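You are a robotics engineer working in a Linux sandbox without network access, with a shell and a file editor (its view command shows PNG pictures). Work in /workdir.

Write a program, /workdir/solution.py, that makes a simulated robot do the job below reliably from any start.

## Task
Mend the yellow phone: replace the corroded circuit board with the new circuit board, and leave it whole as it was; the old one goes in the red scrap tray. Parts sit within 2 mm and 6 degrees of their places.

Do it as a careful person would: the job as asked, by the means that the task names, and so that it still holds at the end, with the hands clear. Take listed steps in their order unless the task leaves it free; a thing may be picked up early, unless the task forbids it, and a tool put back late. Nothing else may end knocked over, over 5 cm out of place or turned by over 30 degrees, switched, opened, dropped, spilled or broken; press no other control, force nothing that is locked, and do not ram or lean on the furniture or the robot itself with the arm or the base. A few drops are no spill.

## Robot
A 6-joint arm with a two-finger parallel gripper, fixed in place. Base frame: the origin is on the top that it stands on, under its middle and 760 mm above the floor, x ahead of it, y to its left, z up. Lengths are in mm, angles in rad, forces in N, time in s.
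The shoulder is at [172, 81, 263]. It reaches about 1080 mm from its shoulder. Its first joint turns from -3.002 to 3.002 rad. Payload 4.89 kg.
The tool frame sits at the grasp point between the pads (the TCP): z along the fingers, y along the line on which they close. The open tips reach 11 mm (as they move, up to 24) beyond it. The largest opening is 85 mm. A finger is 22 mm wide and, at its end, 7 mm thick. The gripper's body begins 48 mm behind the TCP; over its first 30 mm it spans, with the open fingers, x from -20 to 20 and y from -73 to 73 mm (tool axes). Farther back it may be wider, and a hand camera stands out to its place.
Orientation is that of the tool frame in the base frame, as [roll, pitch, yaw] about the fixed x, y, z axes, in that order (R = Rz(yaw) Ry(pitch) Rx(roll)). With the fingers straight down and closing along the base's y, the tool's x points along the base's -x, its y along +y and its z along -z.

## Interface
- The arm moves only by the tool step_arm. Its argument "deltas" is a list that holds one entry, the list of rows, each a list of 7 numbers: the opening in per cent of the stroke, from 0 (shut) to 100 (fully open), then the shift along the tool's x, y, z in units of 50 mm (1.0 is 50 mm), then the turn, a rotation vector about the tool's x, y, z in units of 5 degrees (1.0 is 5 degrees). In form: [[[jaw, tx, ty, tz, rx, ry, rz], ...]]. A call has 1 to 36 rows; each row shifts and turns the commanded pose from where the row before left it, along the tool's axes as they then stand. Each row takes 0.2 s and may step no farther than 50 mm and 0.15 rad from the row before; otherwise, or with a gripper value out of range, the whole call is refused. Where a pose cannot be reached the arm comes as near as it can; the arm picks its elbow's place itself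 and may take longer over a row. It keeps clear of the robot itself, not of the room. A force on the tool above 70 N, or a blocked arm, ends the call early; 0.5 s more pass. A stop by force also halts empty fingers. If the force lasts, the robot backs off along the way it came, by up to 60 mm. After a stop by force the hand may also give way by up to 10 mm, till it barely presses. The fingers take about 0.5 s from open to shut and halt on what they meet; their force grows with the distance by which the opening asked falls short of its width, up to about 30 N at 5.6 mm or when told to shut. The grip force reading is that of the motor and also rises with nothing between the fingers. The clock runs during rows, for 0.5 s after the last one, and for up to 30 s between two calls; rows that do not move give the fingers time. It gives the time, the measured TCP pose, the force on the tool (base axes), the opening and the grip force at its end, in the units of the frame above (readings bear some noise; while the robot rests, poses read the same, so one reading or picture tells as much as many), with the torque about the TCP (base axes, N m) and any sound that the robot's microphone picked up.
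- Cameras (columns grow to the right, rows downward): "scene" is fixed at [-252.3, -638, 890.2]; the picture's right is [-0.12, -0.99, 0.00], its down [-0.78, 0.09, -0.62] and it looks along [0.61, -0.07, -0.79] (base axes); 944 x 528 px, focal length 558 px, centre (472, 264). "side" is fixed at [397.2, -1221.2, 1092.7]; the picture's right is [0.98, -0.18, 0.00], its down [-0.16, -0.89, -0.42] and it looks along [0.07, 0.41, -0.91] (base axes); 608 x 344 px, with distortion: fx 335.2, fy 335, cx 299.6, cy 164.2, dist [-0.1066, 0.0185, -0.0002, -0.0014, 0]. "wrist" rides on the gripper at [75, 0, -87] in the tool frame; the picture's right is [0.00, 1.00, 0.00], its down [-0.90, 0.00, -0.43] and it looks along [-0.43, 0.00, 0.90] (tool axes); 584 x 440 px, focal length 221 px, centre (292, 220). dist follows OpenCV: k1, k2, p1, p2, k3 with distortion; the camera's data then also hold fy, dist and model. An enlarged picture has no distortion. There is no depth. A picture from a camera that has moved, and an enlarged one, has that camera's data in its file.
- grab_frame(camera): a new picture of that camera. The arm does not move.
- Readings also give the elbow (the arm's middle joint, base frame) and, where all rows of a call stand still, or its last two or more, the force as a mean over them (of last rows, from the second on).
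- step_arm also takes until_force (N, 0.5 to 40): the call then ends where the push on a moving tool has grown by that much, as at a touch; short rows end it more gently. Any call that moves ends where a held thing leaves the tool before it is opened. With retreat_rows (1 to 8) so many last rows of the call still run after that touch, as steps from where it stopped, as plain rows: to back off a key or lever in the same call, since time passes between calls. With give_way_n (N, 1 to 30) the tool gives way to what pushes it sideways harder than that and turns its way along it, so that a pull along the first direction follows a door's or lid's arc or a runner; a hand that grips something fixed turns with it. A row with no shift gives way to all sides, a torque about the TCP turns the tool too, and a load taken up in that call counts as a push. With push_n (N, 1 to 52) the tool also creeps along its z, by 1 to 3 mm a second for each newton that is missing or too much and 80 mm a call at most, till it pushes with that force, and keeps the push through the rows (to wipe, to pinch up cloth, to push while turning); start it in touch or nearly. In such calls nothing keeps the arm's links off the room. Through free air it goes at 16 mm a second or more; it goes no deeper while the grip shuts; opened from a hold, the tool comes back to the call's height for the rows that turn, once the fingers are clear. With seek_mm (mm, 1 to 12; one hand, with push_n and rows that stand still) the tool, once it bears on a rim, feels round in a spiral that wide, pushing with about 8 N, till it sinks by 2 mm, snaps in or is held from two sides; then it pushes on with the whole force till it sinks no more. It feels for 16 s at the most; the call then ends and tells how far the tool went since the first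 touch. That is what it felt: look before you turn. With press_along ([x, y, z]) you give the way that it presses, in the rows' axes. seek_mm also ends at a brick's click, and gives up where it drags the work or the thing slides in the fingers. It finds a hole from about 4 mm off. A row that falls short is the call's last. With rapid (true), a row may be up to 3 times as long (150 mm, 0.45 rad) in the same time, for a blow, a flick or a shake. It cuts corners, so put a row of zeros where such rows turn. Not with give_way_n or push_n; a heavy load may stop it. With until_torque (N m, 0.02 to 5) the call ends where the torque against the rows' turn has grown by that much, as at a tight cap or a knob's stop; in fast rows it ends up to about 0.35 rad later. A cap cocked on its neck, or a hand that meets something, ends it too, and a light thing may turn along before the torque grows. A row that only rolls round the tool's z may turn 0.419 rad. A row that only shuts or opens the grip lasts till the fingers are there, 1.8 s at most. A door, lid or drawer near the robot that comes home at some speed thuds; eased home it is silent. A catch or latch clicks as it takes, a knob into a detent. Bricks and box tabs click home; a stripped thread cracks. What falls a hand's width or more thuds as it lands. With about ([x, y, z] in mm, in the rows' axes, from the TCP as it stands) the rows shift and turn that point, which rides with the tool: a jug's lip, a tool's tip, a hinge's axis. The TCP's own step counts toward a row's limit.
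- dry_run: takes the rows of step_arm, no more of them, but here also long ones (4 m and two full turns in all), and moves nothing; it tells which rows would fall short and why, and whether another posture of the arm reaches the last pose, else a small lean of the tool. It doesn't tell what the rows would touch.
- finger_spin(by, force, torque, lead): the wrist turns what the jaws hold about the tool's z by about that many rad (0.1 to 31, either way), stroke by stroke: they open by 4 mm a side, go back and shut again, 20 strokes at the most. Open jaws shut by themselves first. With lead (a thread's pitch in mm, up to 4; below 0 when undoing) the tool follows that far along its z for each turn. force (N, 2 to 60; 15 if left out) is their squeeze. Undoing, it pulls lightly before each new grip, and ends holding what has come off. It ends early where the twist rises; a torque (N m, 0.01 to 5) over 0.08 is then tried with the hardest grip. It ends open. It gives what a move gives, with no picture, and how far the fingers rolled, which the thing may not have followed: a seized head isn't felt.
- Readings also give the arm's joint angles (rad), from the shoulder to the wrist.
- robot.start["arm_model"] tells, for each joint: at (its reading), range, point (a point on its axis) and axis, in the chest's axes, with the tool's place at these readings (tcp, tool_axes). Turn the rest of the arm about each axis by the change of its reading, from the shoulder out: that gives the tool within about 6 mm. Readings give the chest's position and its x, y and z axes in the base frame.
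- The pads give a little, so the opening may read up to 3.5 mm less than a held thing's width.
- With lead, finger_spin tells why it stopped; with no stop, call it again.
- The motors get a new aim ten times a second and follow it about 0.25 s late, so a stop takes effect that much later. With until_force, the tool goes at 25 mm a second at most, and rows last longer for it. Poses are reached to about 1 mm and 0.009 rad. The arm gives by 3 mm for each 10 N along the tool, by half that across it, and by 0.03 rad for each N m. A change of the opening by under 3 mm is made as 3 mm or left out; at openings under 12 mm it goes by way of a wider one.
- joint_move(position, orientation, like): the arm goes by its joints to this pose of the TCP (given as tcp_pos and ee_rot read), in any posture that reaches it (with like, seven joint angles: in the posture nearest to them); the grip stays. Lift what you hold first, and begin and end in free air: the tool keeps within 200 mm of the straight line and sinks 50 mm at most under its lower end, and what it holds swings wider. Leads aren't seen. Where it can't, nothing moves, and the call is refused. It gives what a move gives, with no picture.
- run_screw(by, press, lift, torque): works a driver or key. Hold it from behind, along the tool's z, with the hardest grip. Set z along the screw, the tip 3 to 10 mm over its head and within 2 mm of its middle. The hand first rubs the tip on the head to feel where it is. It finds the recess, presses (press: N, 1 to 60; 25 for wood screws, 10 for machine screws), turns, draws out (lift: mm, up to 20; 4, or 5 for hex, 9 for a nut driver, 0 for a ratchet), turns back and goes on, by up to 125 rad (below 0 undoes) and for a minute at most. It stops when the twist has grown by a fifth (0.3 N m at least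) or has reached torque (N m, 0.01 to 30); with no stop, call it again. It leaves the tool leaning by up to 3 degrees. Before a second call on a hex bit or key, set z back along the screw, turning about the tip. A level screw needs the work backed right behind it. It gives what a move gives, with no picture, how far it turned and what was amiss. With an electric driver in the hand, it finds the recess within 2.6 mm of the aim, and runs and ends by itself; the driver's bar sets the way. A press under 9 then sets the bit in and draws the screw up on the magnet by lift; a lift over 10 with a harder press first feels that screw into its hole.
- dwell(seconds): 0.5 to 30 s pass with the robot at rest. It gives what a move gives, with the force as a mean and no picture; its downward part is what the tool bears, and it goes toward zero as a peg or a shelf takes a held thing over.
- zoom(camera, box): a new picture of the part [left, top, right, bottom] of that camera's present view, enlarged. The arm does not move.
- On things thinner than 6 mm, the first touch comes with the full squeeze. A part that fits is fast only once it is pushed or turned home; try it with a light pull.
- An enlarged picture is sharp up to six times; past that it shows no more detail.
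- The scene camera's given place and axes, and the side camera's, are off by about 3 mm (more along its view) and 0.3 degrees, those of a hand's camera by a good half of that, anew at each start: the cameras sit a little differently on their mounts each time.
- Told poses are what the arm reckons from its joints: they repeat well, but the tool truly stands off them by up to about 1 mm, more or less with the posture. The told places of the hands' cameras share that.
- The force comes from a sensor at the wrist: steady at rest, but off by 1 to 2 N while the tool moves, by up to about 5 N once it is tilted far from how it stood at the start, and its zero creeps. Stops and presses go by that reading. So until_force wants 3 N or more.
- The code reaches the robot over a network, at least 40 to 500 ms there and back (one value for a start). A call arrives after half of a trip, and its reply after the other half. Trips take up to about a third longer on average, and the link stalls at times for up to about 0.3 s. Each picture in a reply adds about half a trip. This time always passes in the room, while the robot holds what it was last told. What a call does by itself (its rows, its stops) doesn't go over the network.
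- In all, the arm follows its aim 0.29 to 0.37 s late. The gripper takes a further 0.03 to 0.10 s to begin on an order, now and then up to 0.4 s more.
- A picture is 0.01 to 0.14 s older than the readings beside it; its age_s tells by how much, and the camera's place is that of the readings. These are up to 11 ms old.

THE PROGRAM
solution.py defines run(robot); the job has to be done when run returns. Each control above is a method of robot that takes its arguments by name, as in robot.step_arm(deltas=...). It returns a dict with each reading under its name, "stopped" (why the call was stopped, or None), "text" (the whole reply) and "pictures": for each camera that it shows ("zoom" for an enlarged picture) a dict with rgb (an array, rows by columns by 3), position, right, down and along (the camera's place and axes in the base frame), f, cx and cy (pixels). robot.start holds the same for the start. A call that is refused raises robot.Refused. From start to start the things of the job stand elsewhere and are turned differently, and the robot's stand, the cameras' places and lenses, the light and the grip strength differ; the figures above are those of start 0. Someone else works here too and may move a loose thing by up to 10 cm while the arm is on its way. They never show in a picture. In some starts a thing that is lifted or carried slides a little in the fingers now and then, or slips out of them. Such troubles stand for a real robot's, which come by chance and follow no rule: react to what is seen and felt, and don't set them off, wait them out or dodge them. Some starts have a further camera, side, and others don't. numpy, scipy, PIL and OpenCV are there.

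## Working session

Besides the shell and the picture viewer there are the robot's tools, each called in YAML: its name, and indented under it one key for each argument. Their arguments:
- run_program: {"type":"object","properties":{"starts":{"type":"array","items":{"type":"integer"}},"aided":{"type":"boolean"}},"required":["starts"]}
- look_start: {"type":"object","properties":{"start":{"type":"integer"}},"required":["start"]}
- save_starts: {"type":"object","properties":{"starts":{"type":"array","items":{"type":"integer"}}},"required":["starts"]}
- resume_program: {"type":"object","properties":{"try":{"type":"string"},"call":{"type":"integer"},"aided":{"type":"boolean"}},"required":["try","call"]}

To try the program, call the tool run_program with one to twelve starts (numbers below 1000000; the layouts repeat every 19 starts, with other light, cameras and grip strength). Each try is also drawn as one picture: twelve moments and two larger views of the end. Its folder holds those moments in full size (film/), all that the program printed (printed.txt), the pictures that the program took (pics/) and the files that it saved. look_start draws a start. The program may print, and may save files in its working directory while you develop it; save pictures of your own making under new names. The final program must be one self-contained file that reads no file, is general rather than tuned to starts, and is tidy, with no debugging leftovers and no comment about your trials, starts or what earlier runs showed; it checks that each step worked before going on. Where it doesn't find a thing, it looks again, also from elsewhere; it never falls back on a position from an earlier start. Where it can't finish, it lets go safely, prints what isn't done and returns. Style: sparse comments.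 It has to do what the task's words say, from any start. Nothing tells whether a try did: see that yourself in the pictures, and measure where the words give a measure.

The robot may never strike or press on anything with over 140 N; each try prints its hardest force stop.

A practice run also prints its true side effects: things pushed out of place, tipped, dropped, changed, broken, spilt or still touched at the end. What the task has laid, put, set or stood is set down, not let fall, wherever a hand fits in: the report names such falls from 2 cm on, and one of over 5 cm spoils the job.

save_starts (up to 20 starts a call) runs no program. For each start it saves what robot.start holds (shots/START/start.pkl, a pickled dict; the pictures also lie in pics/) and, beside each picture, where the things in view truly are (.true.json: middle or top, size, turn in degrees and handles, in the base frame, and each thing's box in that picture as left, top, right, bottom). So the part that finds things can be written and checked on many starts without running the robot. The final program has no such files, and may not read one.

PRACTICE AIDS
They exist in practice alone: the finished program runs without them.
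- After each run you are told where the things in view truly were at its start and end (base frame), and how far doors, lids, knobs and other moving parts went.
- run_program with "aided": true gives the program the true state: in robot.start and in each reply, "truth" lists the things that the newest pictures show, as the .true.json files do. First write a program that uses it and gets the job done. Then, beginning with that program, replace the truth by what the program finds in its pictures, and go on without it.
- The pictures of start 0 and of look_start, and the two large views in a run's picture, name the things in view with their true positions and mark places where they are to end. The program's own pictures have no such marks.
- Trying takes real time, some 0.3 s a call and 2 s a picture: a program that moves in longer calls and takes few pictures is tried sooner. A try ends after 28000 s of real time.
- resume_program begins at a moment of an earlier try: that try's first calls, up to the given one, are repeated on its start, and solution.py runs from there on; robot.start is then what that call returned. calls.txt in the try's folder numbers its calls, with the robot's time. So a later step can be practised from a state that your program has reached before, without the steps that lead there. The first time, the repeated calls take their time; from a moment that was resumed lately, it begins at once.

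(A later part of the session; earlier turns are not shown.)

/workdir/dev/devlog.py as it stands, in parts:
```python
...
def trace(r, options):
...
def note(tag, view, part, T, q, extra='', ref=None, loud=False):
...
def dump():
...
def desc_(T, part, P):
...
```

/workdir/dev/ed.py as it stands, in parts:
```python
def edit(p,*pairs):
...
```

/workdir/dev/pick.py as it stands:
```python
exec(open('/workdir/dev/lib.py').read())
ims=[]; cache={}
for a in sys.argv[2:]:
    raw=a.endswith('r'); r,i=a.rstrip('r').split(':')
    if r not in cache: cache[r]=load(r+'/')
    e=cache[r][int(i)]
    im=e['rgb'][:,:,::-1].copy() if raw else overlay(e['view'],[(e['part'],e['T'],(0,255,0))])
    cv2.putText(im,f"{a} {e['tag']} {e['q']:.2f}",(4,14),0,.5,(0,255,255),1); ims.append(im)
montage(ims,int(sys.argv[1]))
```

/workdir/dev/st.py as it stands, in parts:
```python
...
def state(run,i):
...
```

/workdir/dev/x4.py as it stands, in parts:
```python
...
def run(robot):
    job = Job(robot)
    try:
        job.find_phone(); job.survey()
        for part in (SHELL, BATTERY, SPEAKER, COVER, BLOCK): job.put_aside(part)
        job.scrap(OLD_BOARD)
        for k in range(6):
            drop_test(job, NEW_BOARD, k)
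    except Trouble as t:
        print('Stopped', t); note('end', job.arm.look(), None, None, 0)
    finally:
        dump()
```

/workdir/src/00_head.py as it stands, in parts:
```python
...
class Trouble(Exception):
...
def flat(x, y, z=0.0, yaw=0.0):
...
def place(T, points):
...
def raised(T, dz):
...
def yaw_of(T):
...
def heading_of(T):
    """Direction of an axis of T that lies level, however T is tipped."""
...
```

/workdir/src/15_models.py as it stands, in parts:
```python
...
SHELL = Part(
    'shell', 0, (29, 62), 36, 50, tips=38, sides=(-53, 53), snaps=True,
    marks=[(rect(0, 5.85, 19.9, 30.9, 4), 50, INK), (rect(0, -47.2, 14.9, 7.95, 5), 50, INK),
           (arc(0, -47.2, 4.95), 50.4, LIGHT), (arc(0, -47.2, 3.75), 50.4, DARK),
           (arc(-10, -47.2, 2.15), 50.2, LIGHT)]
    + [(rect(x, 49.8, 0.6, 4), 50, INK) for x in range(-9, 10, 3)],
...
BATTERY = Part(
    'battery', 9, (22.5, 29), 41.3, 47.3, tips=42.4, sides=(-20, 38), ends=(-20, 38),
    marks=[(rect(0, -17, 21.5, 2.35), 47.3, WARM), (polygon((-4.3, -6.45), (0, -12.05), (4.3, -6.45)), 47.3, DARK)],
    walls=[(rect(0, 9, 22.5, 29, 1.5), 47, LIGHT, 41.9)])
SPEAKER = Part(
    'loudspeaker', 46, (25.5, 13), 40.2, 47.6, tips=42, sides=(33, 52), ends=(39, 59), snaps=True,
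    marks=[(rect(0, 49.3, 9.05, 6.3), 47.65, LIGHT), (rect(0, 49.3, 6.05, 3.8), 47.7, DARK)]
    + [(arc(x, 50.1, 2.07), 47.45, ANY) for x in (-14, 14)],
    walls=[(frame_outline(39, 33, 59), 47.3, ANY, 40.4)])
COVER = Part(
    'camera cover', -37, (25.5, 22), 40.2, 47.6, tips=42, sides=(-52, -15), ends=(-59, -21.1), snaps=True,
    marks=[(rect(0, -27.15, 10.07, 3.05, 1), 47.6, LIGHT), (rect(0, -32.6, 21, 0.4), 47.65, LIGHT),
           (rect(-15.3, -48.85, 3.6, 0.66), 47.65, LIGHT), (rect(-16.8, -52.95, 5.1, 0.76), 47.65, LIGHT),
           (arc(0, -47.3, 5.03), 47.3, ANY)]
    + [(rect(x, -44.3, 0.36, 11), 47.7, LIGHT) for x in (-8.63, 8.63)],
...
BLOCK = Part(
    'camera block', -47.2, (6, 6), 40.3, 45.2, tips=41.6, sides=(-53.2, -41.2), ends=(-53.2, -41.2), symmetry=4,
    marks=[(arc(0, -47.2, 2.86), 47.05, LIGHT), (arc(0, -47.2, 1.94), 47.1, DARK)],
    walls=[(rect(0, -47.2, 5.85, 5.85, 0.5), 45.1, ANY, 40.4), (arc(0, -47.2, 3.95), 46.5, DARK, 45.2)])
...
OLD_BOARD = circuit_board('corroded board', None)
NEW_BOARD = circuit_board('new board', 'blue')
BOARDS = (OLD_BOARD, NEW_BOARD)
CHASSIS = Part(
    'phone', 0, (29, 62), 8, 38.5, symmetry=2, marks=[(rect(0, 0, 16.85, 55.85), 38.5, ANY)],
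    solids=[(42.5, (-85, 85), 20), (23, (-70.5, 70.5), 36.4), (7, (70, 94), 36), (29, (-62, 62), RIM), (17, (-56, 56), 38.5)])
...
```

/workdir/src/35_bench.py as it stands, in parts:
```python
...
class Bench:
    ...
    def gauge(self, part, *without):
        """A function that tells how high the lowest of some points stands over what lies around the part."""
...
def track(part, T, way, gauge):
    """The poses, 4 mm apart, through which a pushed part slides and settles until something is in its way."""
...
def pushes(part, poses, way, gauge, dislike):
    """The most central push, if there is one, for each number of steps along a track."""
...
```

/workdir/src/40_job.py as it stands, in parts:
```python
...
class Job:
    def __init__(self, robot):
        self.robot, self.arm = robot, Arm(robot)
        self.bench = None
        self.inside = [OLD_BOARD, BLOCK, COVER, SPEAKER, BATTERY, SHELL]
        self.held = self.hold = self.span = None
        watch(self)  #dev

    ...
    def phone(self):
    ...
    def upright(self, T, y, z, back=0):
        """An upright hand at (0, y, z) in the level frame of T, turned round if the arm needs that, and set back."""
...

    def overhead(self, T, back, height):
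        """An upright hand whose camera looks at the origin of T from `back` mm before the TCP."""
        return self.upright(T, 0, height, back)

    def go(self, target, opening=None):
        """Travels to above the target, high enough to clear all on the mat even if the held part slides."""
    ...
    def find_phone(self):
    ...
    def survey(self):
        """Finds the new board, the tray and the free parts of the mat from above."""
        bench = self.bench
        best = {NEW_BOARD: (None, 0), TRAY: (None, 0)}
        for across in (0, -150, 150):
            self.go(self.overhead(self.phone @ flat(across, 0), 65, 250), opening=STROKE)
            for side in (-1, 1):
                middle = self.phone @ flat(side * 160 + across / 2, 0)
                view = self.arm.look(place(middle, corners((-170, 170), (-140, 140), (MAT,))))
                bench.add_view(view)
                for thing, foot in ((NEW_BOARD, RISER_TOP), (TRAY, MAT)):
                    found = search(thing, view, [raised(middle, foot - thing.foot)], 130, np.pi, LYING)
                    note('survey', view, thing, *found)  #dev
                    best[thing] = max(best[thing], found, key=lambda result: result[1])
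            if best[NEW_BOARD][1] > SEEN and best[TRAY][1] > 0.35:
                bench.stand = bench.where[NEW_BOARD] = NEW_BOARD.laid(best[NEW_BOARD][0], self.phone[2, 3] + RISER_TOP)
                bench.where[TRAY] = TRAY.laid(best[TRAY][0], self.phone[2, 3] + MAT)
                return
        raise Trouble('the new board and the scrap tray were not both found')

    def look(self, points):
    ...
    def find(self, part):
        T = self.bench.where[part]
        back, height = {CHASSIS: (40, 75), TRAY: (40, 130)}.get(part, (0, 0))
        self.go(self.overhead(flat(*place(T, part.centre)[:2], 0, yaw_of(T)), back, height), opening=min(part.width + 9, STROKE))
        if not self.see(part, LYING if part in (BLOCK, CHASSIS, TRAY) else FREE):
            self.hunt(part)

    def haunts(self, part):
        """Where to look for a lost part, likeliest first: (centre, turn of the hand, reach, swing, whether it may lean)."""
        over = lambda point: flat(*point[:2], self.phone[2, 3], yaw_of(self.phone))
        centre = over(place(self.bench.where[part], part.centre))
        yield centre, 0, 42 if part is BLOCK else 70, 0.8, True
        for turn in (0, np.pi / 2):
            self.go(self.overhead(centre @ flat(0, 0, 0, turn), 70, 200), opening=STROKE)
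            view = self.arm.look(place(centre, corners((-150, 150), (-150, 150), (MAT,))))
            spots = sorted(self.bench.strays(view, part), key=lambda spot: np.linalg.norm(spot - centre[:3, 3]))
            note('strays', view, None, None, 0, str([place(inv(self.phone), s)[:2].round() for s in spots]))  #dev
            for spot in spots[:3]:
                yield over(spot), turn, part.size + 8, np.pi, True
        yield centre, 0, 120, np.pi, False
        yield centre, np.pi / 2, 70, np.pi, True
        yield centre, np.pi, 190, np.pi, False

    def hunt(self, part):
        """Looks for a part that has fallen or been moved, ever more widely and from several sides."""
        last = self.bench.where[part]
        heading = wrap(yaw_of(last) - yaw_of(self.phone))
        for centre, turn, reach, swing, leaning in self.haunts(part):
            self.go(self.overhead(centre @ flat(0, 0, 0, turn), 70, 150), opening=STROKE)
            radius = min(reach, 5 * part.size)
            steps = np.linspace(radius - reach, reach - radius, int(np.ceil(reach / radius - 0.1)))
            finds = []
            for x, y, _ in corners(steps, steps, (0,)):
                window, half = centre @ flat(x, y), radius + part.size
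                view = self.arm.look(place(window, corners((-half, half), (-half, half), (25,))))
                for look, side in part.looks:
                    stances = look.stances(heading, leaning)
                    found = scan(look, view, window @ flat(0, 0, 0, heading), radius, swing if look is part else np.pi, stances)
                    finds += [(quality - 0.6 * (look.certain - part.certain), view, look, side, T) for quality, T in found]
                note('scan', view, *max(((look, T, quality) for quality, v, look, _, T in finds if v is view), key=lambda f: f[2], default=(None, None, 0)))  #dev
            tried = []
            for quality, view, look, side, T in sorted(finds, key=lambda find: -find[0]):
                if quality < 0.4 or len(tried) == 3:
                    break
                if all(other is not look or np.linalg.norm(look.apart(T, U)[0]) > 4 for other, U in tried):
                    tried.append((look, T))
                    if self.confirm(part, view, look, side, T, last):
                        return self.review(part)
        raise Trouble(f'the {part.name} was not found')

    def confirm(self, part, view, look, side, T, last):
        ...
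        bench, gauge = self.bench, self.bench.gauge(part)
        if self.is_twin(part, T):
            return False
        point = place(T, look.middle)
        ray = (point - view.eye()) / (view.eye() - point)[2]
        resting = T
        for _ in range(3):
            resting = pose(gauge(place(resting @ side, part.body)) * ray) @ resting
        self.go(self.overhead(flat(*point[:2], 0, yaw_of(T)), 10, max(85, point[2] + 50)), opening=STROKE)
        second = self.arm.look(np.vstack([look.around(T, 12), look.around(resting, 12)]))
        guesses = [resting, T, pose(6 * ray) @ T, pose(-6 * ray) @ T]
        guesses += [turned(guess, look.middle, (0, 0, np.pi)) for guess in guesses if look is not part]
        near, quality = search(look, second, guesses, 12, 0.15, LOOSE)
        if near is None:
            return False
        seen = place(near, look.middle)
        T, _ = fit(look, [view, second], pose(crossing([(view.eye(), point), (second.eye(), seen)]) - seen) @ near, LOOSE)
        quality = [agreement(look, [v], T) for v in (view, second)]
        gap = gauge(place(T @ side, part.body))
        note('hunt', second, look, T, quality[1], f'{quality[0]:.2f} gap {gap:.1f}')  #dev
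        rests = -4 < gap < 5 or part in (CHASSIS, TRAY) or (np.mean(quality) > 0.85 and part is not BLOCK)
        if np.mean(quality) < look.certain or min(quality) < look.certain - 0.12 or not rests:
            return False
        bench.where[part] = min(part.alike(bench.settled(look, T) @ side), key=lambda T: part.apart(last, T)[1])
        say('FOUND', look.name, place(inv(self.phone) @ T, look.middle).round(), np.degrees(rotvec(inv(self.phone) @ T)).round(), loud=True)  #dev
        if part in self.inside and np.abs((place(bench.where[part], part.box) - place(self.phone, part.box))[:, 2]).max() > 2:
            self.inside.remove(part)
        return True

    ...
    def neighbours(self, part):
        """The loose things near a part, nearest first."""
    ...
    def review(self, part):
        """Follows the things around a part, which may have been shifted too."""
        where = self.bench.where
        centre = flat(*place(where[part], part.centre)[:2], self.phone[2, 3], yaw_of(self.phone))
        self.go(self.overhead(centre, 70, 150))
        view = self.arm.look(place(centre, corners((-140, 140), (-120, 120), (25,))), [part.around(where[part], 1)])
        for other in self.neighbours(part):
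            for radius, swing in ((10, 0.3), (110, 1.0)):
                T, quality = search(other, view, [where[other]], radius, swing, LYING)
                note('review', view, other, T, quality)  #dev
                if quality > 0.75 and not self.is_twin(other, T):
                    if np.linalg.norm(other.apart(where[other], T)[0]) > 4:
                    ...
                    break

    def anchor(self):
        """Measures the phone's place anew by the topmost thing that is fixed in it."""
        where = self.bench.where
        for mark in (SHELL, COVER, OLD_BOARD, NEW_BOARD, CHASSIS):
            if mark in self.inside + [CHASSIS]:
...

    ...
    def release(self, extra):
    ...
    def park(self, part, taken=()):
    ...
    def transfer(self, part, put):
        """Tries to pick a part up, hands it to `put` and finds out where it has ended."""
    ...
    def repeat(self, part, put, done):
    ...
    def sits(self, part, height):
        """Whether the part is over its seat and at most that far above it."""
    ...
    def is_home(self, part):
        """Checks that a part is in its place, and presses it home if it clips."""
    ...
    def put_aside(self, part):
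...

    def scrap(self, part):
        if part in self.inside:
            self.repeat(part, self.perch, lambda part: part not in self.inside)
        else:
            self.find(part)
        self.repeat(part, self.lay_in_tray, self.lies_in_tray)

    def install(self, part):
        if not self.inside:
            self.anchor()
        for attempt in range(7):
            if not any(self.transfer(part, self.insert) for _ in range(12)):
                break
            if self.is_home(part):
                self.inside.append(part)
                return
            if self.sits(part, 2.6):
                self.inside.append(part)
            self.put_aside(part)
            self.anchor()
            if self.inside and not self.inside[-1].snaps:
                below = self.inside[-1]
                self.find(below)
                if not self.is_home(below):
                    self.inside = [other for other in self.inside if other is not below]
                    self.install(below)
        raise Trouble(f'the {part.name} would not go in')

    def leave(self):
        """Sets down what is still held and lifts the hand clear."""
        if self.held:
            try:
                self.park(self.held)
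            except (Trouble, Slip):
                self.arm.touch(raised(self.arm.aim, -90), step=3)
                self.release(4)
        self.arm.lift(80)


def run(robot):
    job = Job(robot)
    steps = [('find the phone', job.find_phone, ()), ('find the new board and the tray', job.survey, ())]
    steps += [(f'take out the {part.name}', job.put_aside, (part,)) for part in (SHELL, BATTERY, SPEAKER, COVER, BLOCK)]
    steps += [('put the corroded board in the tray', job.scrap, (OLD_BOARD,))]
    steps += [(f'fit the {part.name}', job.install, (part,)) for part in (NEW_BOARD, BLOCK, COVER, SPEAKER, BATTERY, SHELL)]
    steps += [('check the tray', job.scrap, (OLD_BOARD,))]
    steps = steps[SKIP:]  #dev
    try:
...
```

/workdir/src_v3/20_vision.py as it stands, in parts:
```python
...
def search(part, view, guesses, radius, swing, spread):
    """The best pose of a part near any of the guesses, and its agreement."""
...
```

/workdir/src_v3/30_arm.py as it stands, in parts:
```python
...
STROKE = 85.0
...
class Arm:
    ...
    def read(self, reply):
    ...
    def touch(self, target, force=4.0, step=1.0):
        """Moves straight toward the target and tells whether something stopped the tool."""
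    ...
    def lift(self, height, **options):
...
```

```bash
cd /workdir; for d in runs/037*; do echo $d; grep '^##' $d/trace.txt | grep -E 'board|CLING|in hand shell' | grep -vE 'survey|grasp' | cut -d' ' -f2,4- | cut -c1-110; done
```

```text
runs/037_start23
105 [15] see corroded board [-0.4 -0.2 40. ] r[ 0.9 -0.7  0. ] 0.95 
127 [18] see corroded board [ 0.1 -0.1 40.1] r[ 0.7 -0.1  0.7] 0.96 
143 [20] see corroded board [-0.1 -0.1 39.8] r[ 0.3 -0.2  0.7] 0.93 
156 set down corroded board -0.76 0.00 0.00
160 [21] see corroded board [ 0.6  3.5 46.1] r[ 0.4 -0.1 -0.4] 0.95 
162 [22] see corroded board [ 0.8  3.3 46.1] r[ 0.3 -0.2 -0.3] 0.96 
179 set down corroded board 0.67 0.00 0.00
186 [24] see corroded board [200.4  -0.3  13.7] r[ 0.6 -0.1  0.3] 0.96 
194 [27] see new board [-204.8   -0.2   16.3] r[ 0.3 -0.   0. ] 0.98 
204 [28] in hand new board [ 0.2 -0.1  0.7] r[-0.2 -1.6  0. ] 0.97 
210 bear new board [0.39 0.   3.55] [-0.9 -0.7  3.2] 
215 [29] see new board [ 0.2  0.3 40.2] r[ 0.2 -0.1  0.2] 0.95 
215 sits new board [ 0.46  0.37 -0.  ] 0.30
345 [45] in hand shell [ 0.2 -0.  -2.9] r[ 0.1 -0.1 -0.1] 1.00 
371 [48] see corroded board [200.3  -0.1  14.1] r[ 0.6 -0.3  0.3] 0.97 
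runs/037_start24
94 [15] see corroded board [-0.2 -0.1 44. ] r[0.3 0.7 0.1] 1.00 
94 CLING
96 [16] see corroded board [-0.3 -0.1 43.8] r[0.3 1.  0.2] 0.98 
96 CLING
98 [17] see corroded board [-0.2 -0.2 40. ] r[ 0.3  0.  -0. ] 0.95 
117 [20] see corroded board [ 0.1 -0.2 40. ] r[ 0.3  0.  -0.3] 0.94 
131 [22] see corroded board [-0.1 -0.3 40.1] r[ 0.1 -0.  -0.2] 0.93 
142 set down corroded board -0.27 0.00 0.00
146 [23] see corroded board [ 0.   4.  46.2] r[0.1 0.1 0.4] 0.96 
147 [24] see corroded board [-0.2  3.9 46.3] r[ 0.1 -0.1  0.4] 0.94 
162 set down corroded board 0.60 0.00 0.00
168 [26] see corroded board [199.    1.1  13.8] r[ 0.4  0.1 -0.4] 0.96 
175 [29] see new board [-205.2   -0.8   16.6] r[ 0.  -0.1 -0. ] 0.97 
185 [30] in hand new board [-0.4  0.2  0.1] r[-0.   0.   0.2] 0.96 
189 bear new board [ 0.59 -0.51  3.29] [-0.4  0.2  2.7] 
194 [31] see new board [-0.2 -0.7 40.1] r[ 0.1 -0.   0.1] 0.95 
194 sits new board [ 0.02 -0.54 -0.08] 0.19
306 [47] in hand shell [-0.4  0.   0.4] r[ 0.2  0.1 -0. ] 1.00 
329 [50] see corroded board [199.1   1.   14.1] r[ 0.3 -0.2 -0.4] 0.97 
runs/037_start25
124 [15] see corroded board [-0.2 -0.  40.2] r[ 0.4 -1.2  0. ] 0.95 
150 [18] see corroded board [-0.2 -0.1 39.9] r[ 0.6 -0.3 -0.1] 0.92 
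167 [20] see corroded board [-0.3  0.1 40.2] r[ 0.2 -0.1 -0.1] 0.92 
182 set down corroded board -0.60 0.00 0.00
187 [21] see corroded board [ 0.   3.8 46.2] r[ 0.3 -0.  -0.2] 0.92 
189 [22] see corroded board [ 0.   3.6 46. ] r[ 0.2 -0.  -0.2] 0.93 
208 set down corroded board 0.50 0.00 0.00
215 [24] see corroded board [200.3  -0.   13.5] r[0.4 0.  0.1] 0.94 
225 [27] see new board [-204.8   -0.3   16.9] r[ 0.1 -0.1 -0. ] 0.97 
237 [28] in hand new board [0.  0.3 0.5] r[ 0.1 -2.7  0.2] 0.97 
243 bear new board [0.25 0.31 4.65] [-0.2 -0.1  3.3] 
249 [29] see new board [ 0.7  0.4 40.6] r[-0.6  0.1  0.1] 0.78 
249 sits new board [0.47 0.37 0.38] 0.63
398 [45] in hand shell [0.1 0.  0.5] r[ 0.1  0.2 -0. ] 1.00 
429 [48] see corroded board [200.5  -0.4  13.4] r[0.3 0.1 0.1] 0.95 
```

```bash
cd /workdir; python - <<'E'
import glob,re
for f in sorted(glob.glob('runs/*/trace.txt')):
    L=[l for l in open(f).read().splitlines() if l.startswith('##')]
    out=[]
    for i,l in enumerate(L):
        if ' FOUND ' in l:
            j=i-1
            while j>0 and re.search(r'\] (scan|hunt|strays) ',L[j]): j-=1
            if '] see ' in L[j] and not any(k in x for x in L[max(0,j-3):j] for k in ('set down','bear','press','SLIP','push','blocked','missed')):
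                out.append(re.sub(r'## (\d+) c\d+ FOUND','\\1',l)+' <- '+re.sub(r'.*see [a-z ]*(\[.*?\]).*','\\1',L[j]))
    if out: print(f[5:17],' | '.join(out)[:200])
E
```

```text
029_start1/t 582 shell [-136.   74.   23.] [-0.  0.  2.] <- ## 575 c344 [74] see shell  0.00 
030_start18/ 280 camera cover [110. -68.  15.] [-0. -0. -4.] <- [ 92.8 -66.7  15.7]
031_start13/ 291 camera block [-142.  -38.   14.] [  0.  -1. -20.] <- ## 278 c199 [48] see camera block  0.00 
036_start25/ 439 camera cover [ 51. -42.  50.] [ 1.  0. -1.] <- [ -2.8 -43.5  48.2]
```

```bash
cd /workdir; cat > /tmp/e10.py <<'E'
exec(open('dev/ed.py').read())
s=open('src/40_job.py').read()
a=s.index('    def install(')
s=s[:a]+'''    def install(self, part):
        """One try at fitting a part. If it fails, the part is put aside and those under it are checked."""
        if not self.inside:
            self.anchor()
        if not any(self.transfer(part, self.insert) for _ in range(20)):
            raise Trouble(f'the {part.name} could not be picked up')
        if self.is_home(part):
            return self.inside.append(part)
        if self.sits(part, 2.6):
            self.inside.append(part)
        self.put_aside(part)
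        self.anchor()
        below = STACK[:STACK.index(part)]
        for other in below[STACK.index(COVER):] or below:
            self.find(other)
            if not (self.sits(other, 1.1) or self.is_home(other)):
                while other in below:
                    self.put_aside(below.pop())
                break
        self.inside = below

    def mend(self):
        self.find_phone()
        self.survey()
        for part in STACK[:0:-1]:
            self.put_aside(part)
        self.scrap()
        for attempt in range(24):
            self.install(STACK[len(self.inside)])
            if self.inside == STACK:
                return self.scrap()
        raise Trouble(f'the {STACK[len(self.inside)].name} would not go in')

    def undone(self):
        steps = [] if self.scrapped else ['put the corroded board in the tray']
        return steps + [f'fit the {part.name}' for part in STACK if part not in self.inside]

    def leave(self):
        """Sets down what is still held and lifts the hand clear."""
        if self.held:
            try:
                self.park(self.held)
            except Exception:
                self.arm.touch(raised(self.arm.aim, -90), step=3)
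                self.release(4)
        self.arm.lift(80)


def run(robot):
    job = Job(robot)
    try:
        job.mend()
        print('The phone is mended.')
    except Exception as trouble:
        print(f'Stopped: {trouble}. Not done:', '; '.join(job.undone()))
        import traceback; traceback.print_exc(limit=-3, file=__import__('sys').stdout)  #dev
        note('end', job.arm.look(), None, None, 0)  #dev
    dump()  #dev
    job.leave()
'''
open('src/40_job.py','w').write(s)
edit('src/40_job.py',
"        self.inside = [OLD_BOARD, BLOCK, COVER, SPEAKER, BATTERY, SHELL]\n","        self.inside, self.scrapped = [OLD_BOARD] + STACK[1:], False\n",
"""    def scrap(self, part):
        if part in self.inside:
            self.repeat(part, self.perch, lambda part: part not in self.inside)
        else:
            self.find(part)
        self.repeat(part, self.lay_in_tray, self.lies_in_tray)
""","""    def scrap(self):
        \"\"\"Takes the corroded board to the tray, or checks that it still lies there.\"\"\"
        self.scrapped = False
        if OLD_BOARD in self.inside:
            self.repeat(OLD_BOARD, self.perch, lambda part: part not in self.inside)
        else:
            self.find(OLD_BOARD)
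        self.repeat(OLD_BOARD, self.lay_in_tray, self.lies_in_tray)
        self.scrapped = True
""",
"for mark in (SHELL, COVER, OLD_BOARD, NEW_BOARD, CHASSIS):","for mark in (SHELL, COVER, SPEAKER, *BOARDS, CHASSIS):",
"part.box))[:, 2]).max() > 2:","part.box))[:, 2]).max() > 3:",
"""    def overhead(self, T, back, height):
        \"\"\"An upright hand whose camera looks at the origin of T from `back` mm before the TCP.\"\"\"
        return self.upright(T, 0, height, back)

""","""    def over(self, point, yaw=None):
        \"\"\"A level frame on the bench under a point.\"\"\"
        return flat(*point[:2], self.phone[2, 3], yaw_of(self.phone) if yaw is None else yaw)

""",
"self.go(self.overhead(self.phone @ flat(across, 0), 65, 250), opening=STROKE)","self.go(self.upright(self.phone @ flat(across, 0), 0, 250, back=65), opening=STROKE)",
"        self.go(self.overhead(flat(*place(T, part.centre)[:2], 0, yaw_of(T)), back, height), opening=min(part.width + 9, STROKE))\n",
"        hand = self.upright(self.over(place(T, part.centre), yaw_of(T)), 0, height, back)\n        self.go(hand, opening=min(part.width + 9, STROKE))\n",
"""        over = lambda point: flat(*point[:2], self.phone[2, 3], yaw_of(self.phone))
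        centre = over(place""","""        centre = self.over(place""",
"yield over(spot)","yield self.over(spot)",
"self.overhead(centre @ flat(0, 0, 0, turn), 70, 200)","self.upright(centre @ flat(0, 0, 0, turn), 0, 200, back=70)",
"self.overhead(centre @ flat(0, 0, 0, turn), 70, 150)","self.upright(centre @ flat(0, 0, 0, turn), 0, 150, back=70)",
"self.overhead(flat(*point[:2], 0, yaw_of(T)), 10, max(85, point[2] + 50))","self.upright(self.over(point, yaw_of(T)), 0, max(85, point[2] + 50), back=10)",
"""        centre = flat(*place(where[part], part.centre)[:2], self.phone[2, 3], yaw_of(self.phone))
        self.go(self.overhead(centre, 70, 150))
""","""        centre = self.over(place(where[part], part.centre))
        self.go(self.upright(centre, 0, 150, back=70))
""")
edit('src/15_models.py',"BOARDS = (OLD_BOARD, NEW_BOARD)\n","BOARDS = (OLD_BOARD, NEW_BOARD)\nSTACK = [NEW_BOARD, BLOCK, COVER, SPEAKER, BATTERY, SHELL]\n")
edit('dev/x4.py',"job.scrap(OLD_BOARD)","job.scrap()")
E
python /tmp/e10.py; cat dev/d1.py; python dev/build.py dev/x4.py; sed -n 90,140p dev/devlog.py; awk 'length>125 && !/#dev$/ {print FILENAME": "FNR": "length}' src/*.py | wc -l
```

```text
DROPS.update({'p':0.3,'new board':0.6,'corroded board':0.6,'shell':0.15})
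1698 lines
class Counted:
    def __init__(self, robot):
        self._r = robot
    def __getattr__(self, k):
        v = getattr(self._r, k)
        if k in ('step_arm', 'zoom', 'grab_frame', 'dwell', 'dry_run', 'joint_move'):
            def f(**kw):
                NOW[1] += 1
                if k == 'step_arm' and DROPS: return inject(v, kw)
                return v(**kw)
            return f
        return v


def watch(job):
    JOB[0] = job
    job.robot = job.arm.robot = Counted(job.robot)


def note(tag, view, part, T, q, extra='', ref=None, loud=False):
    text = ''
    if T is not None:
        D = inv(REF[0] if ref is None else ref) @ T
        text = f"{np.round(place(D, part.middle) - (part.middle if ref is not None or tag == 'placed' else 0), 1)} r{np.round(np.degrees(rotvec(D)), 1)}"
    say(f'[{len(LOG)}]', tag, part and part.name, text, float(q), extra, loud=loud)
    LOG.append(dict(tag=tag, rgb=view.rgb.astype(np.uint8), clear=np.packbits(view.clear), told=view.told, focal=view.focal, centre=view.centre, dist=view.dist,
                    mount=view.mount.copy(), tool=getattr(view, 'tool', None), part=part and part.name, T=T, q=q, phone=REF[0], call=NOW[1], state=snapshot()))


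def dump():
    pickle.dump(LOG, open('log.pkl', 'wb'))
    open('trace.txt', 'w').write('\n'.join(TRACE))


def desc_(T, part, P):
    return f"{place(inv(P) @ T, part.middle).round()} {np.degrees(rotvec(inv(P) @ T)).round()}"
14
```

run_program:
  starts: [29,30,31]

```text
start 29: the program ran to its end; ended at 717 s after 473 calls; force stops 0; side effects: none; picture: runs/038_start29/film.png
truly, at the start (base frame, mm): new circuit board middle [425.0, -20.0, 17.0], turned 180.0 degrees; phone shell middle [630.0, -20.0, 43.0], turned 180.0 degrees; red scrap tray top [830.0, -20.0, 12.0], turned 180.0 degrees; phone holder middle [630.0, -20.0, 26.0], turned 180.0 degrees; blue repair mat middle [630.0, -10.0, 8.0], turned 180.0 degrees; screw dish middle [325.0, -165.0, 7.0], turned 180.0 degrees; temperature dial middle [222.0, -263.0, 30.0], turned to 0.0 degrees (shut 0.0, open 120.0)
truly, at the end (base frame, mm): new circuit board middle [424.0, -19.0, 17.0], turned -180.0 degrees; camera block middle [545.0, -78.0, 11.0], turned -179.0 degrees; battery pack middle [748.0, -10.0, 11.0], turned 178.0 degrees; camera cover middle [729.0, -94.0, 12.0], turned -179.0 degrees; loudspeaker middle [775.0, 86.0, 12.0], turned -180.0 degrees; phone shell middle [499.0, 25.0, 15.0], turned -180.0 degrees; corroded circuit board middle [830.0, -21.0, 14.0], turned -179.0 degrees; red scrap tray top [830.0, -21.0, 12.0], turned -179.0 degrees; screw dish middle [325.0, -165.0, 7.0], turned 180.0 degrees; phone holder middle [630.0, -23.0, 26.0], turned -180.0 degrees; blue repair mat middle [630.0, -13.0, 8.0], turned -179.0 degrees; temperature dial middle [222.0, -263.0, 30.0], turned to 0.0 degrees (shut 0.0, open 120.0); warming plate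 middle [240.0, -380.0, 35.0], turned -178.0 degrees; scrap tray middle [830.0, -21.0, 19.0], turned -179.0 degrees; wallet flap middle [595.0, -389.0, 13.0], turned to 0.0 degrees (shut 178.0, open 0.0)
truly, parts that move: temperature dial turns from 0 (shut) to 120 (open) degrees: 0 at the start, 0 to 0 on the way, 0 at the end; wallet flap turns from 178 (shut) to 0 (open) degrees: 0 at the start, 0 to 0 on the way, 0 at the end; tweezer leg turns from 0 (shut) to 3 (open) degrees: -0 at the start, -0 to -0 on the way, -0 at the end; warming plate switch turns from -12 (shut) to 12 (open) degrees: -12 at the start, -12 to -12 on the way, -12 at the end; battery clip turns from 0 (shut) to 100 (open) degrees: -0 at the start, -0 to -0 on the way, -0 at the end
t 6.40 [-181.  -33.   14.] [5. 0. 0.]
193 push new board [-181.   72.   39.] [ -0. -32.   0.]
211 FOUND new board [-176.  -20.   15.] [ 0. 10.  2.]
213 cost 4.80 [-176.  -44.   14.] [4. 0. 3.]
213 push new board [-180.   53.   38.] [  1. -24.   0.]
230 FOUND new board [-168.  -44.   15.] [1. 8. 8.]
232 cost 1.60 [-176.  -45.   14.] [4. 0. 8.]
232 push new board [-129.  -39.   30.] [-8. -1.  0.]
250 FOUND new board [-178.  -46.   14.] [4. 0. 7.]
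251 grasp new board [ 0.   -0.   55.56] [ 0.  0. -0.] 60.00
== OK 0 112
279 INJECT new board 58/150
280 SLIP new board
286 FOUND new board [43. -1. 26.] [ 0. 38.  0.]
288 clear away loudspeaker 145.90
321 cost 133.90 [ 43. 111.  23.] [-8. 23. -2.]
321 push new board [ 43. -74.  47.] [ -1. 112.   0.]
353 FOUND new board [ 65. 111.  15.] [-12.   5.  -3.]
355 clear away loudspeaker 12
355 grasp loudspeaker [ 0.    3.   65.87] [ -0.  -0. -90.] 29
378 grasp new board [  0.   -14.67  56.56] [0. 0. 0.] 60.00
== OK 1 130
407 INJECT new board 117/206
409 SLIP new board
414 FOUND new board [-87.  -1.  24.] [ 0.  0. -0.]
416 grasp new board [  0.   -36.67  53.06] [0. 0. 0.] 60.00
== OK 2 35
443 INJECT new board 61/150
445 SLIP new board
451 FOUND new board [45. -3. 26.] [-1. 35. -2.]
452 cost 237.83 [48. 89. 25.] [-10.  19.  -5.]
452 push new board [ 42. -76.  47.] [ 3. 92.  0.]
482 FOUND new board [71. 52. 10.] [ 0. -0. -4.]
483 cost 10.40 [ 74. 103.  10.] [ 0.  0. -4.]
483 push new board [ 67. -21.  31.] [ 3. 52.  0.]
501 FOUND new board [ 75. 105.  10.] [ 0. -0. -4.]
502 grasp new board [ 0.   36.67 55.06] [0. 0. 0.] 60.00
== OK 3 88
529 INJECT new board 177/205
532 SLIP new board
538 FOUND new board [-43.  -0.  26.] [  0. -41.   1.]
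539 clear away shell 32.00
568 cost 20.00 [-44. 100.  25.] [-12. -16.   5.]
568 push new board [-41. -73.  59.] [ -1. 100.   0.]
608 FOUND new board [-53.  20.  20.] [  1. -23.   0.]
609 cost 843.90 [-53.  24.  17.] [  0. -18.   0.]
609 push new board [-53. -53.  43.] [-0.  4.  0.]
623 FOUND new board [-55.  25.  19.] [  1. -21.   1.]
625 cost 388.87 [-56.  97.  17.] [-8. -8.  2.]
625 push new board [-54. -48.  43.] [-1. 72.  0.]
645 FOUND new board [-71.  85.  10.] [ 0. -0. -3.]
646 cost 3.20 [-70. 101.  10.] [ 0.  0. -3.]
646 push new board [-74.  12.  31.] [ 1. 16.  0.]
661 FOUND new board [-70. 103.  10.] [ 0. -0. -2.]
662 grasp new board [ 0.   36.67 55.06] [0. 0. 0.] 60.00
== OK 4 159
691 INJECT new board 6/150
692 SLIP new board
698 FOUND new board [ 6.  1. 47.] [ 0.  0. -0.]
== OK 5 36

start 30: the program ran to its end; ended at 973 s after 633 calls; force stops 0; side effects: none; picture: runs/038_start30/film.png
truly, at the start (base frame, mm): new circuit board middle [425.0, -20.0, 17.0], turned 180.0 degrees; phone shell middle [630.0, -20.0, 43.0], turned 180.0 degrees; red scrap tray top [830.0, -20.0, 12.0], turned 180.0 degrees; temperature dial middle [222.0, -263.0, 30.0], turned to 0.0 degrees (shut 0.0, open 120.0); warming plate middle [240.0, -380.0, 35.0], turned -178.0 degrees; screw dish middle [325.0, -165.0, 7.0], turned 180.0 degrees; warming plate switch middle [185.0, -272.0, 31.0], turned to -12.0 degrees (shut -12.0, open 12.0); wallet flap middle [595.0, -389.0, 13.0], turned to 0.0 degrees (shut 178.0, open 0.0); battery clip middle [58.0, -322.0, 53.0], turned to -0.0 degrees (shut 0.0, open 100.0); battery charger middle [60.0, -290.0, 27.0], turned 177.0 degrees; phone holder middle [630.0, -20.0, 26.0], turned 180.0 degrees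; bit wallet middle [698.0, -395.0, 18.0], turned 177.0 degrees; phone middle [617.0, -548.0, 24.0], turned 178.0 degrees
truly, at the end (base frame, mm): new circuit board middle [425.0, -20.0, 17.0], turned 180.0 degrees; camera block middle [545.0, -74.0, 11.0], turned -180.0 degrees; battery pack middle [734.0, -10.0, 11.0], turned 177.0 degrees; camera cover middle [729.0, -93.0, 12.0], turned -180.0 degrees; loudspeaker middle [762.0, 86.0, 12.0], turned -180.0 degrees; phone shell middle [497.0, 3.0, 15.0], turned -180.0 degrees; corroded circuit board middle [830.0, -20.0, 14.0], turned 180.0 degrees; red scrap tray top [830.0, -20.0, 12.0], turned 180.0 degrees; screw dish middle [325.0, -165.0, 7.0], turned 180.0 degrees; phone holder middle [629.0, -20.0, 26.0], turned -180.0 degrees; blue repair mat middle [630.0, -10.0, 8.0], turned -180.0 degrees; temperature dial middle [222.0, -263.0, 30.0], turned to 0.0 degrees (shut 0.0, open 120.0); warming plate switch middle [185.0, -272.0, 31.0], turned to -12.0 degrees (shut -12.0, open 12.0); warming plate middle [240.0, -380.0, 35.0], turned -178.0 degrees; scrap tray middle [830.0, -20.0, 19.0], turned 180.0 degrees; wallet flap middle [595.0, -389.0, 13.0], turned to 0.0 degrees (shut 178.0, open 0.0)
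truly, parts that move: temperature dial turns from 0 (shut) to 120 (open) degrees: 0 at the start, 0 to 0 on the way, 0 at the end; warming plate switch turns from -12 (shut) to 12 (open) degrees: -12 at the start, -12 to -12 on the way, -12 at the end; wallet flap turns from 178 (shut) to 0 (open) degrees: 0 at the start, 0 to 0 on the way, 0 at the end; battery clip turns from 0 (shut) to 100 (open) degrees: -0 at the start, -0 to -0 on the way, -0 at the end; tweezer leg turns from 0 (shut) to 3 (open) degrees: -0 at the start, -0 to -0 on the way, -0 at the end
 new board [ 62. 109.  16.] [-12.   6.  -2.]
399 grasp new board [  0.   -11.06  55.09] [ 0.    9.17 -0.  ] 60.00
== OK 1 148
432 INJECT new board 13/205
433 SLIP new board
439 FOUND new board [-191.    0.   16.] [-0.  0. -1.]
440 grasp new board [ 0.   14.67 53.06] [ 0. -0.  0.] 60.00
== OK 2 37
470 INJECT new board 69/150
471 SLIP new board
478 FOUND new board [67.  1. 15.] [-1. -8.  1.]
480 cost 427.57 [ 68. -91.  15.] [  0. -16.   0.]
480 push new board [67. 74. 30.] [  1. -92.   0.]
506 FOUND new board [ 66. -95.  16.] [  1. -13.  -2.]
507 cost 13.20 [ 82. -95.  16.] [11. -0. -4.]
507 push new board [  27. -103.   30.] [16. -1.  0.]
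528 FOUND new board [ 78. -91.  17.] [0. 0. 7.]
530 grasp new board [  0.   -22.    53.06] [ 0.  0. -0.] 60.00
== OK 3 92
560 INJECT new board 177/206
562 SLIP new board
569 FOUND new board [-50.   1.  24.] [  0. -34.  -0.]
571 clear away shell 367.68
571 grasp shell [ 0.    0.   61.03] [0. 0. 0.] 67
600 cost 355.68 [-50.  97.  23.] [ -8. -23.   2.]
600 push new board [-49. -72.  53.] [-0. 96.  0.]
639 FOUND new board [-53.  10.  19.] [  0. -23.  -0.]
641 cost 911.95 [-53.  14.  17.] [ -0. -18.  -0.]
641 push new board [-53. -63.  43.] [0. 4. 0.]
655 FOUND new board [-56.  15.  19.] [  0. -21.   0.]
657 cost 371.33 [-56. 107.  16.] [ -6. -12.   1.]
657 push new board [-55. -58.  43.] [-0. 92.  0.]
681 FOUND new board [-70.  67.  10.] [-0. -0. -1.]
683 cost 6.40 [-70.  99.  10.] [ 0.  0. -1.]
683 push new board [-72.  -6.  31.] [ 1. 32.  0.]
700 FOUND new board [-69. 101.  10.] [ 0.  0. -1.]
701 grasp new board [ 0.   44.   55.06] [0. 0. 0.] 60.00
721 grasp new board [ 0.    0.   53.06] [0. 0. 0.] 57.50
738 grasp new board [ 0.   -0.   53.06] [-0. -0.  0.] 55.00
756 grasp new board [ 0.    0.   53.56] [-0.  0. -0.] 55.00
774 grasp new board [ 0.    0.   53.06] [ 0.  0. -0.] 55.00
792 grasp new board [ 0.    0.   53.06] [ 0.  0. -0.] 55.00
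810 grasp new board [-0.   -0.   53.06] [-0.  0. -0.] 55.00
828 grasp new board [ 0.    0.   53.06] [-0. -0.  0.] 57.50
846 grasp new board [ 0.    0.   53.06] [ 0. -0. -0.] 57.50
864 grasp new board [-0.    0.   53.06] [-0.  0. -0.] 55.00
882 grasp new board [ 0.   -0.   53.06] [ 0. -0. -0.] 57.50
901 grasp new board [-0.    0.   53.06] [-0.  0. -0.] 57.50
919 grasp new board [ 0.    0.   53.06] [ 0. -0. -0.] 55.00
937 grasp new board [-0.   -0.   53.06] [-0.  0.  0.] 55.00
955 grasp new board [ 0.    0.   53.06] [-0. -0.  0.] 55.00
Stopped the new board could not be brought to its place

start 31: the program ran to its end; ended at 490 s after 323 calls; force stops 0; side effects: none; picture: runs/038_start31/film.png
truly, at the start (base frame, mm): new circuit board middle [425.0, -20.0, 17.0], turned 180.0 degrees; phone shell middle [630.0, -20.0, 43.0], turned 180.0 degrees; red scrap tray top [830.0, -20.0, 12.0], turned 180.0 degrees; phone holder middle [630.0, -20.0, 26.0], turned 180.0 degrees; blue repair mat middle [630.0, -10.0, 8.0], turned 180.0 degrees; scrap tray middle [830.0, -20.0, 19.0], turned 180.0 degrees; screw dish middle [325.0, -165.0, 7.0], turned 180.0 degrees
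truly, at the end (base frame, mm): new circuit board middle [681.0, 50.0, 20.0], turned -179.0 degrees; camera block middle [546.0, -74.0, 11.0], turned 180.0 degrees; battery pack middle [730.0, -9.0, 11.0], turned -180.0 degrees; camera cover middle [729.0, -92.0, 12.0], turned -180.0 degrees; loudspeaker middle [732.0, 81.0, 12.0], turned 137.0 degrees; phone shell middle [525.0, 26.0, 15.0], turned -180.0 degrees; corroded circuit board middle [830.0, -20.0, 14.0], turned 179.0 degrees; red scrap tray top [830.0, -20.0, 12.0], turned 180.0 degrees; phone holder middle [630.0, -20.0, 26.0], turned 180.0 degrees; blue repair mat middle [630.0, -10.0, 8.0], turned -180.0 degrees; scrap tray middle [830.0, -20.0, 19.0], turned 180.0 degrees; opening strip middle [869.0, -329.0, 12.0], turned -175.0 degrees; bit wallet middle [698.0, -395.0, 18.0], turned 177.0 degrees; wallet flap middle [595.0, -389.0, 13.0], turned to 0.0 degrees (shut 178.0, open 0.0); screw dish middle [325.0, -165.0, 7.0], turned 180.0 degrees; tweezer leg middle [918.0, -339.0, 16.0], turned to -0.0 degrees (shut 0.0, open 3.0)
truly, parts that move: wallet flap turns from 178 (shut) to 0 (open) degrees: 0 at the start, 0 to 0 on the way, 0 at the end; tweezer leg turns from 0 (shut) to 3 (open) degrees: -0 at the start, -0 to -0 on the way, -0 at the end; temperature dial turns from 0 (shut) to 120 (open) degrees: 0 at the start, 0 to 0 on the way, 0 at the end; warming plate switch turns from -12 (shut) to 12 (open) degrees: -12 at the start, -12 to -12 on the way, -12 at the end; battery clip turns from 0 (shut) to 100 (open) degrees: -0 at the start, -0 to -0 on the way, -0 at the end
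181 INJECT new board 205/205
184 SLIP new board
190 FOUND new board [-8.  0. 46.] [0. 0. 0.]
== OK 0 44
224 INJECT new board 111/150
226 SLIP new board
232 FOUND new board [107.  -1.  16.] [-1. -0.  0.]
234 grasp new board [  0.   -29.33  53.06] [ 0. -0.  0.] 60.00
== OK 1 44
266 INJECT new board 98/205
267 SLIP new board
274 FOUND new board [-115.   -0.   24.] [0. 1. 0.]
276 grasp new board [ -0.   -29.33  53.06] [-0.  0.  0.] 60.00
== OK 2 40
307 INJECT new board 78/150
309 SLIP new board
316 FOUND new board [85.  0. 16.] [-1.  0.  0.]
318 grasp new board [  0.   -29.33  56.56] [ 0. -0.  0.] 60.00
== OK 3 43
348 INJECT new board 42/206
350 SLIP new board
356 FOUND new board [-172.    2.   14.] [ 0. 10.  0.]
358 cost 10.40 [-172.  -50.   13.] [4. 0. 1.]
358 push new board [-172.   75.   37.] [  0. -52.   0.]
378 FOUND new board [-150.  -46.   14.] [ 1.  5. 19.]
380 cost 1.60 [-158.  -48.   13.] [ 4.  1. 19.]
380 push new board [-113.  -33.   30.] [-8. -3.  0.]
398 FOUND new board [-159.  -49.   14.] [ 4.  1. 18.]
400 grasp new board [ 0.    0.25 56.06] [-0.   -0.62 -0.  ] 60.00
412 STOP [-205.46   -0.1    72.67] stopped in row 4: the held thing left the tool; th
412 SLIP new board
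418 FOUND new board [-180.  -20.   16.] [ 6.  1. 11.]
419 grasp new board [ 0.    0.   55.06] [-0.  0.  0.] 60.00
== OK 4 101
452 INJECT new board 57/150
453 SLIP new board
460 FOUND new board [56.  0. 22.] [1. 9. 1.]
461 cost 13.60 [55. 68. 20.] [-0.  7.  1.]
461 push new board [ 57. -73.  43.] [-1. 68.  0.]
486 FOUND new board [51. 69. 21.] [ 0. 24.  1.]
Stopped the new board lies where it cannot be gripped
```

```bash
cd /workdir; grep -E 'hunt new board' runs/038_start31/trace.txt | tail -1 | cut -c1-100;  grep -E '^## 60[0-9] .*(hunt|review)' runs/038_start29/trace.txt | cut -c1-100; cat > /tmp/t10.py <<'E'
exec(open('/workdir/dev/st.py').read())
say=lambda *a,**k: print(*a)
import sys
def dbg(run,i,part=NEW_BOARD):
    job,e=state(run,i); P=job.phone; T=job.bench.where[part]
    print(desc_(T,part,P),[(o.name,desc_(job.bench.where[o],o,P)) for o in job.neighbours(part)])
    for wo in [()]+[(o,) for o in job.neighbours(part)[:2]]:
        g=job.bench.gauge(part,*wo); print('without',[o.name for o in wo])
        for a in heading_of(T)+np.arange(0,6,np.pi/2):
            way=np.array([np.cos(a),np.sin(a),0]); ps=track(part,T,way,g); pu=pushes(part,ps,way,g,job.dislike)
            print('  ',(P[:3,:3].T@way).round(1)[:2],len(ps),max(pu,default=0),[desc_(t,part,P) for t in ps[1:4]])
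dbg('038_start31',-1)
dbg('038_start29',int(sys.argv[1]))
E
python /tmp/t10.py $(grep -E '^## 60[0-9] .*review' runs/038_start29/trace.txt | tail -1 | sed 's/.*c[0-9]* \[\([0-9]*\)\].*/\1/'); python dev/pick.py 1 038_start31:-1
```

```text
## 486 c320 [113] hunt new board [50.8 69.3 20.8] r[ 0.4 23.9  1.3] 0.97 0.91 gap -7.0
## 608 c391 [127] hunt new board [-53.1  19.7  20. ] r[  0.6 -22.7   0.1] 0.97 0.88 gap -8.2
## 609 c393 [128] review shell [-130.8   44.8   22.4] r[ 0.1 -0.   0.4] 0.95 
## 609 c393 [129] review camera block [-84.7 -58.3  12.9] r[0. 0. 1.] 0.61 
## 609 c393 [130] review camera block [-84.7 -58.3  12.9] r[0. 0. 1.] 0.61 
[51. 69. 21.] [ 0. 24.  1.] [('loudspeaker', '[102. 100.  15.] [  0.   0. -43.]'), ('battery', '[100.  11.  14.] [0. 0. 0.]'), ('scrap tray', '[200.  -0.  30.] [ 0.  0. -0.]'), ('shell', '[-106.   46.   22.] [0. 0. 0.]'), ('corroded board', '[200.  -1.  13.] [ 1.  0. -0.]')]
without []
   [-0.  1.] 1 0 []
   [-1. -0.] 1 0 []
   [ 0. -1.] 1 0 []
   [1. 0.] 1 0 []
without ['loudspeaker']
   [-0.  1.] 1 0 []
   [-1. -0.] 1 0 []
   [ 0. -1.] 1 0 []
   [1. 0.] 1 0 []
without ['battery']
   [-0.  1.] 1 0 []
   [-1. -0.] 1 0 []
   [ 0. -1.] 1 0 []
   [1. 0.] 1 0 []
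[-53.  20.  20.] [  1. -23.   0.] [('shell', '[-131.   45.   22.] [0. 0. 0.]'), ('camera block', '[-85. -58.  13.] [0. 0. 1.]')]
without []
   [-0.  1.] 2 1 ['[-53.  24.  17.] [  0. -18.   0.]']
   [-1. -0.] 6 0 ['[-57.  20.  17.] [  0. -16.   0.]', '[-61.  20.  16.] [  0. -15.   0.]', '[-65.  20.  16.] [  0. -14.   0.]']
   [ 0. -1.] 1 0 []
   [1. 0.] 1 0 []
without ['shell']
   [-0.  1.] 2 1 ['[-53.  24.  17.] [  0. -18.   0.]']
   [-1. -0.] 28 0 ['[-57.  20.  17.] [  0. -16.   0.]', '[-61.  20.  16.] [  0. -15.   0.]', '[-65.  20.  16.] [  0. -14.   0.]']
   [ 0. -1.] 1 0 []
   [1. 0.] 1 0 []
without ['camera block']
   [-0.  1.] 2 1 ['[-53.  24.  17.] [  0. -18.   0.]']
   [-1. -0.] 6 0 ['[-57.  20.  17.] [  0. -16.   0.]', '[-61.  20.  16.] [  0. -15.   0.]', '[-65.  20.  16.] [  0. -14.   0.]']
   [ 0. -1.] 1 0 []
   [1. 0.] 1 0 []
```

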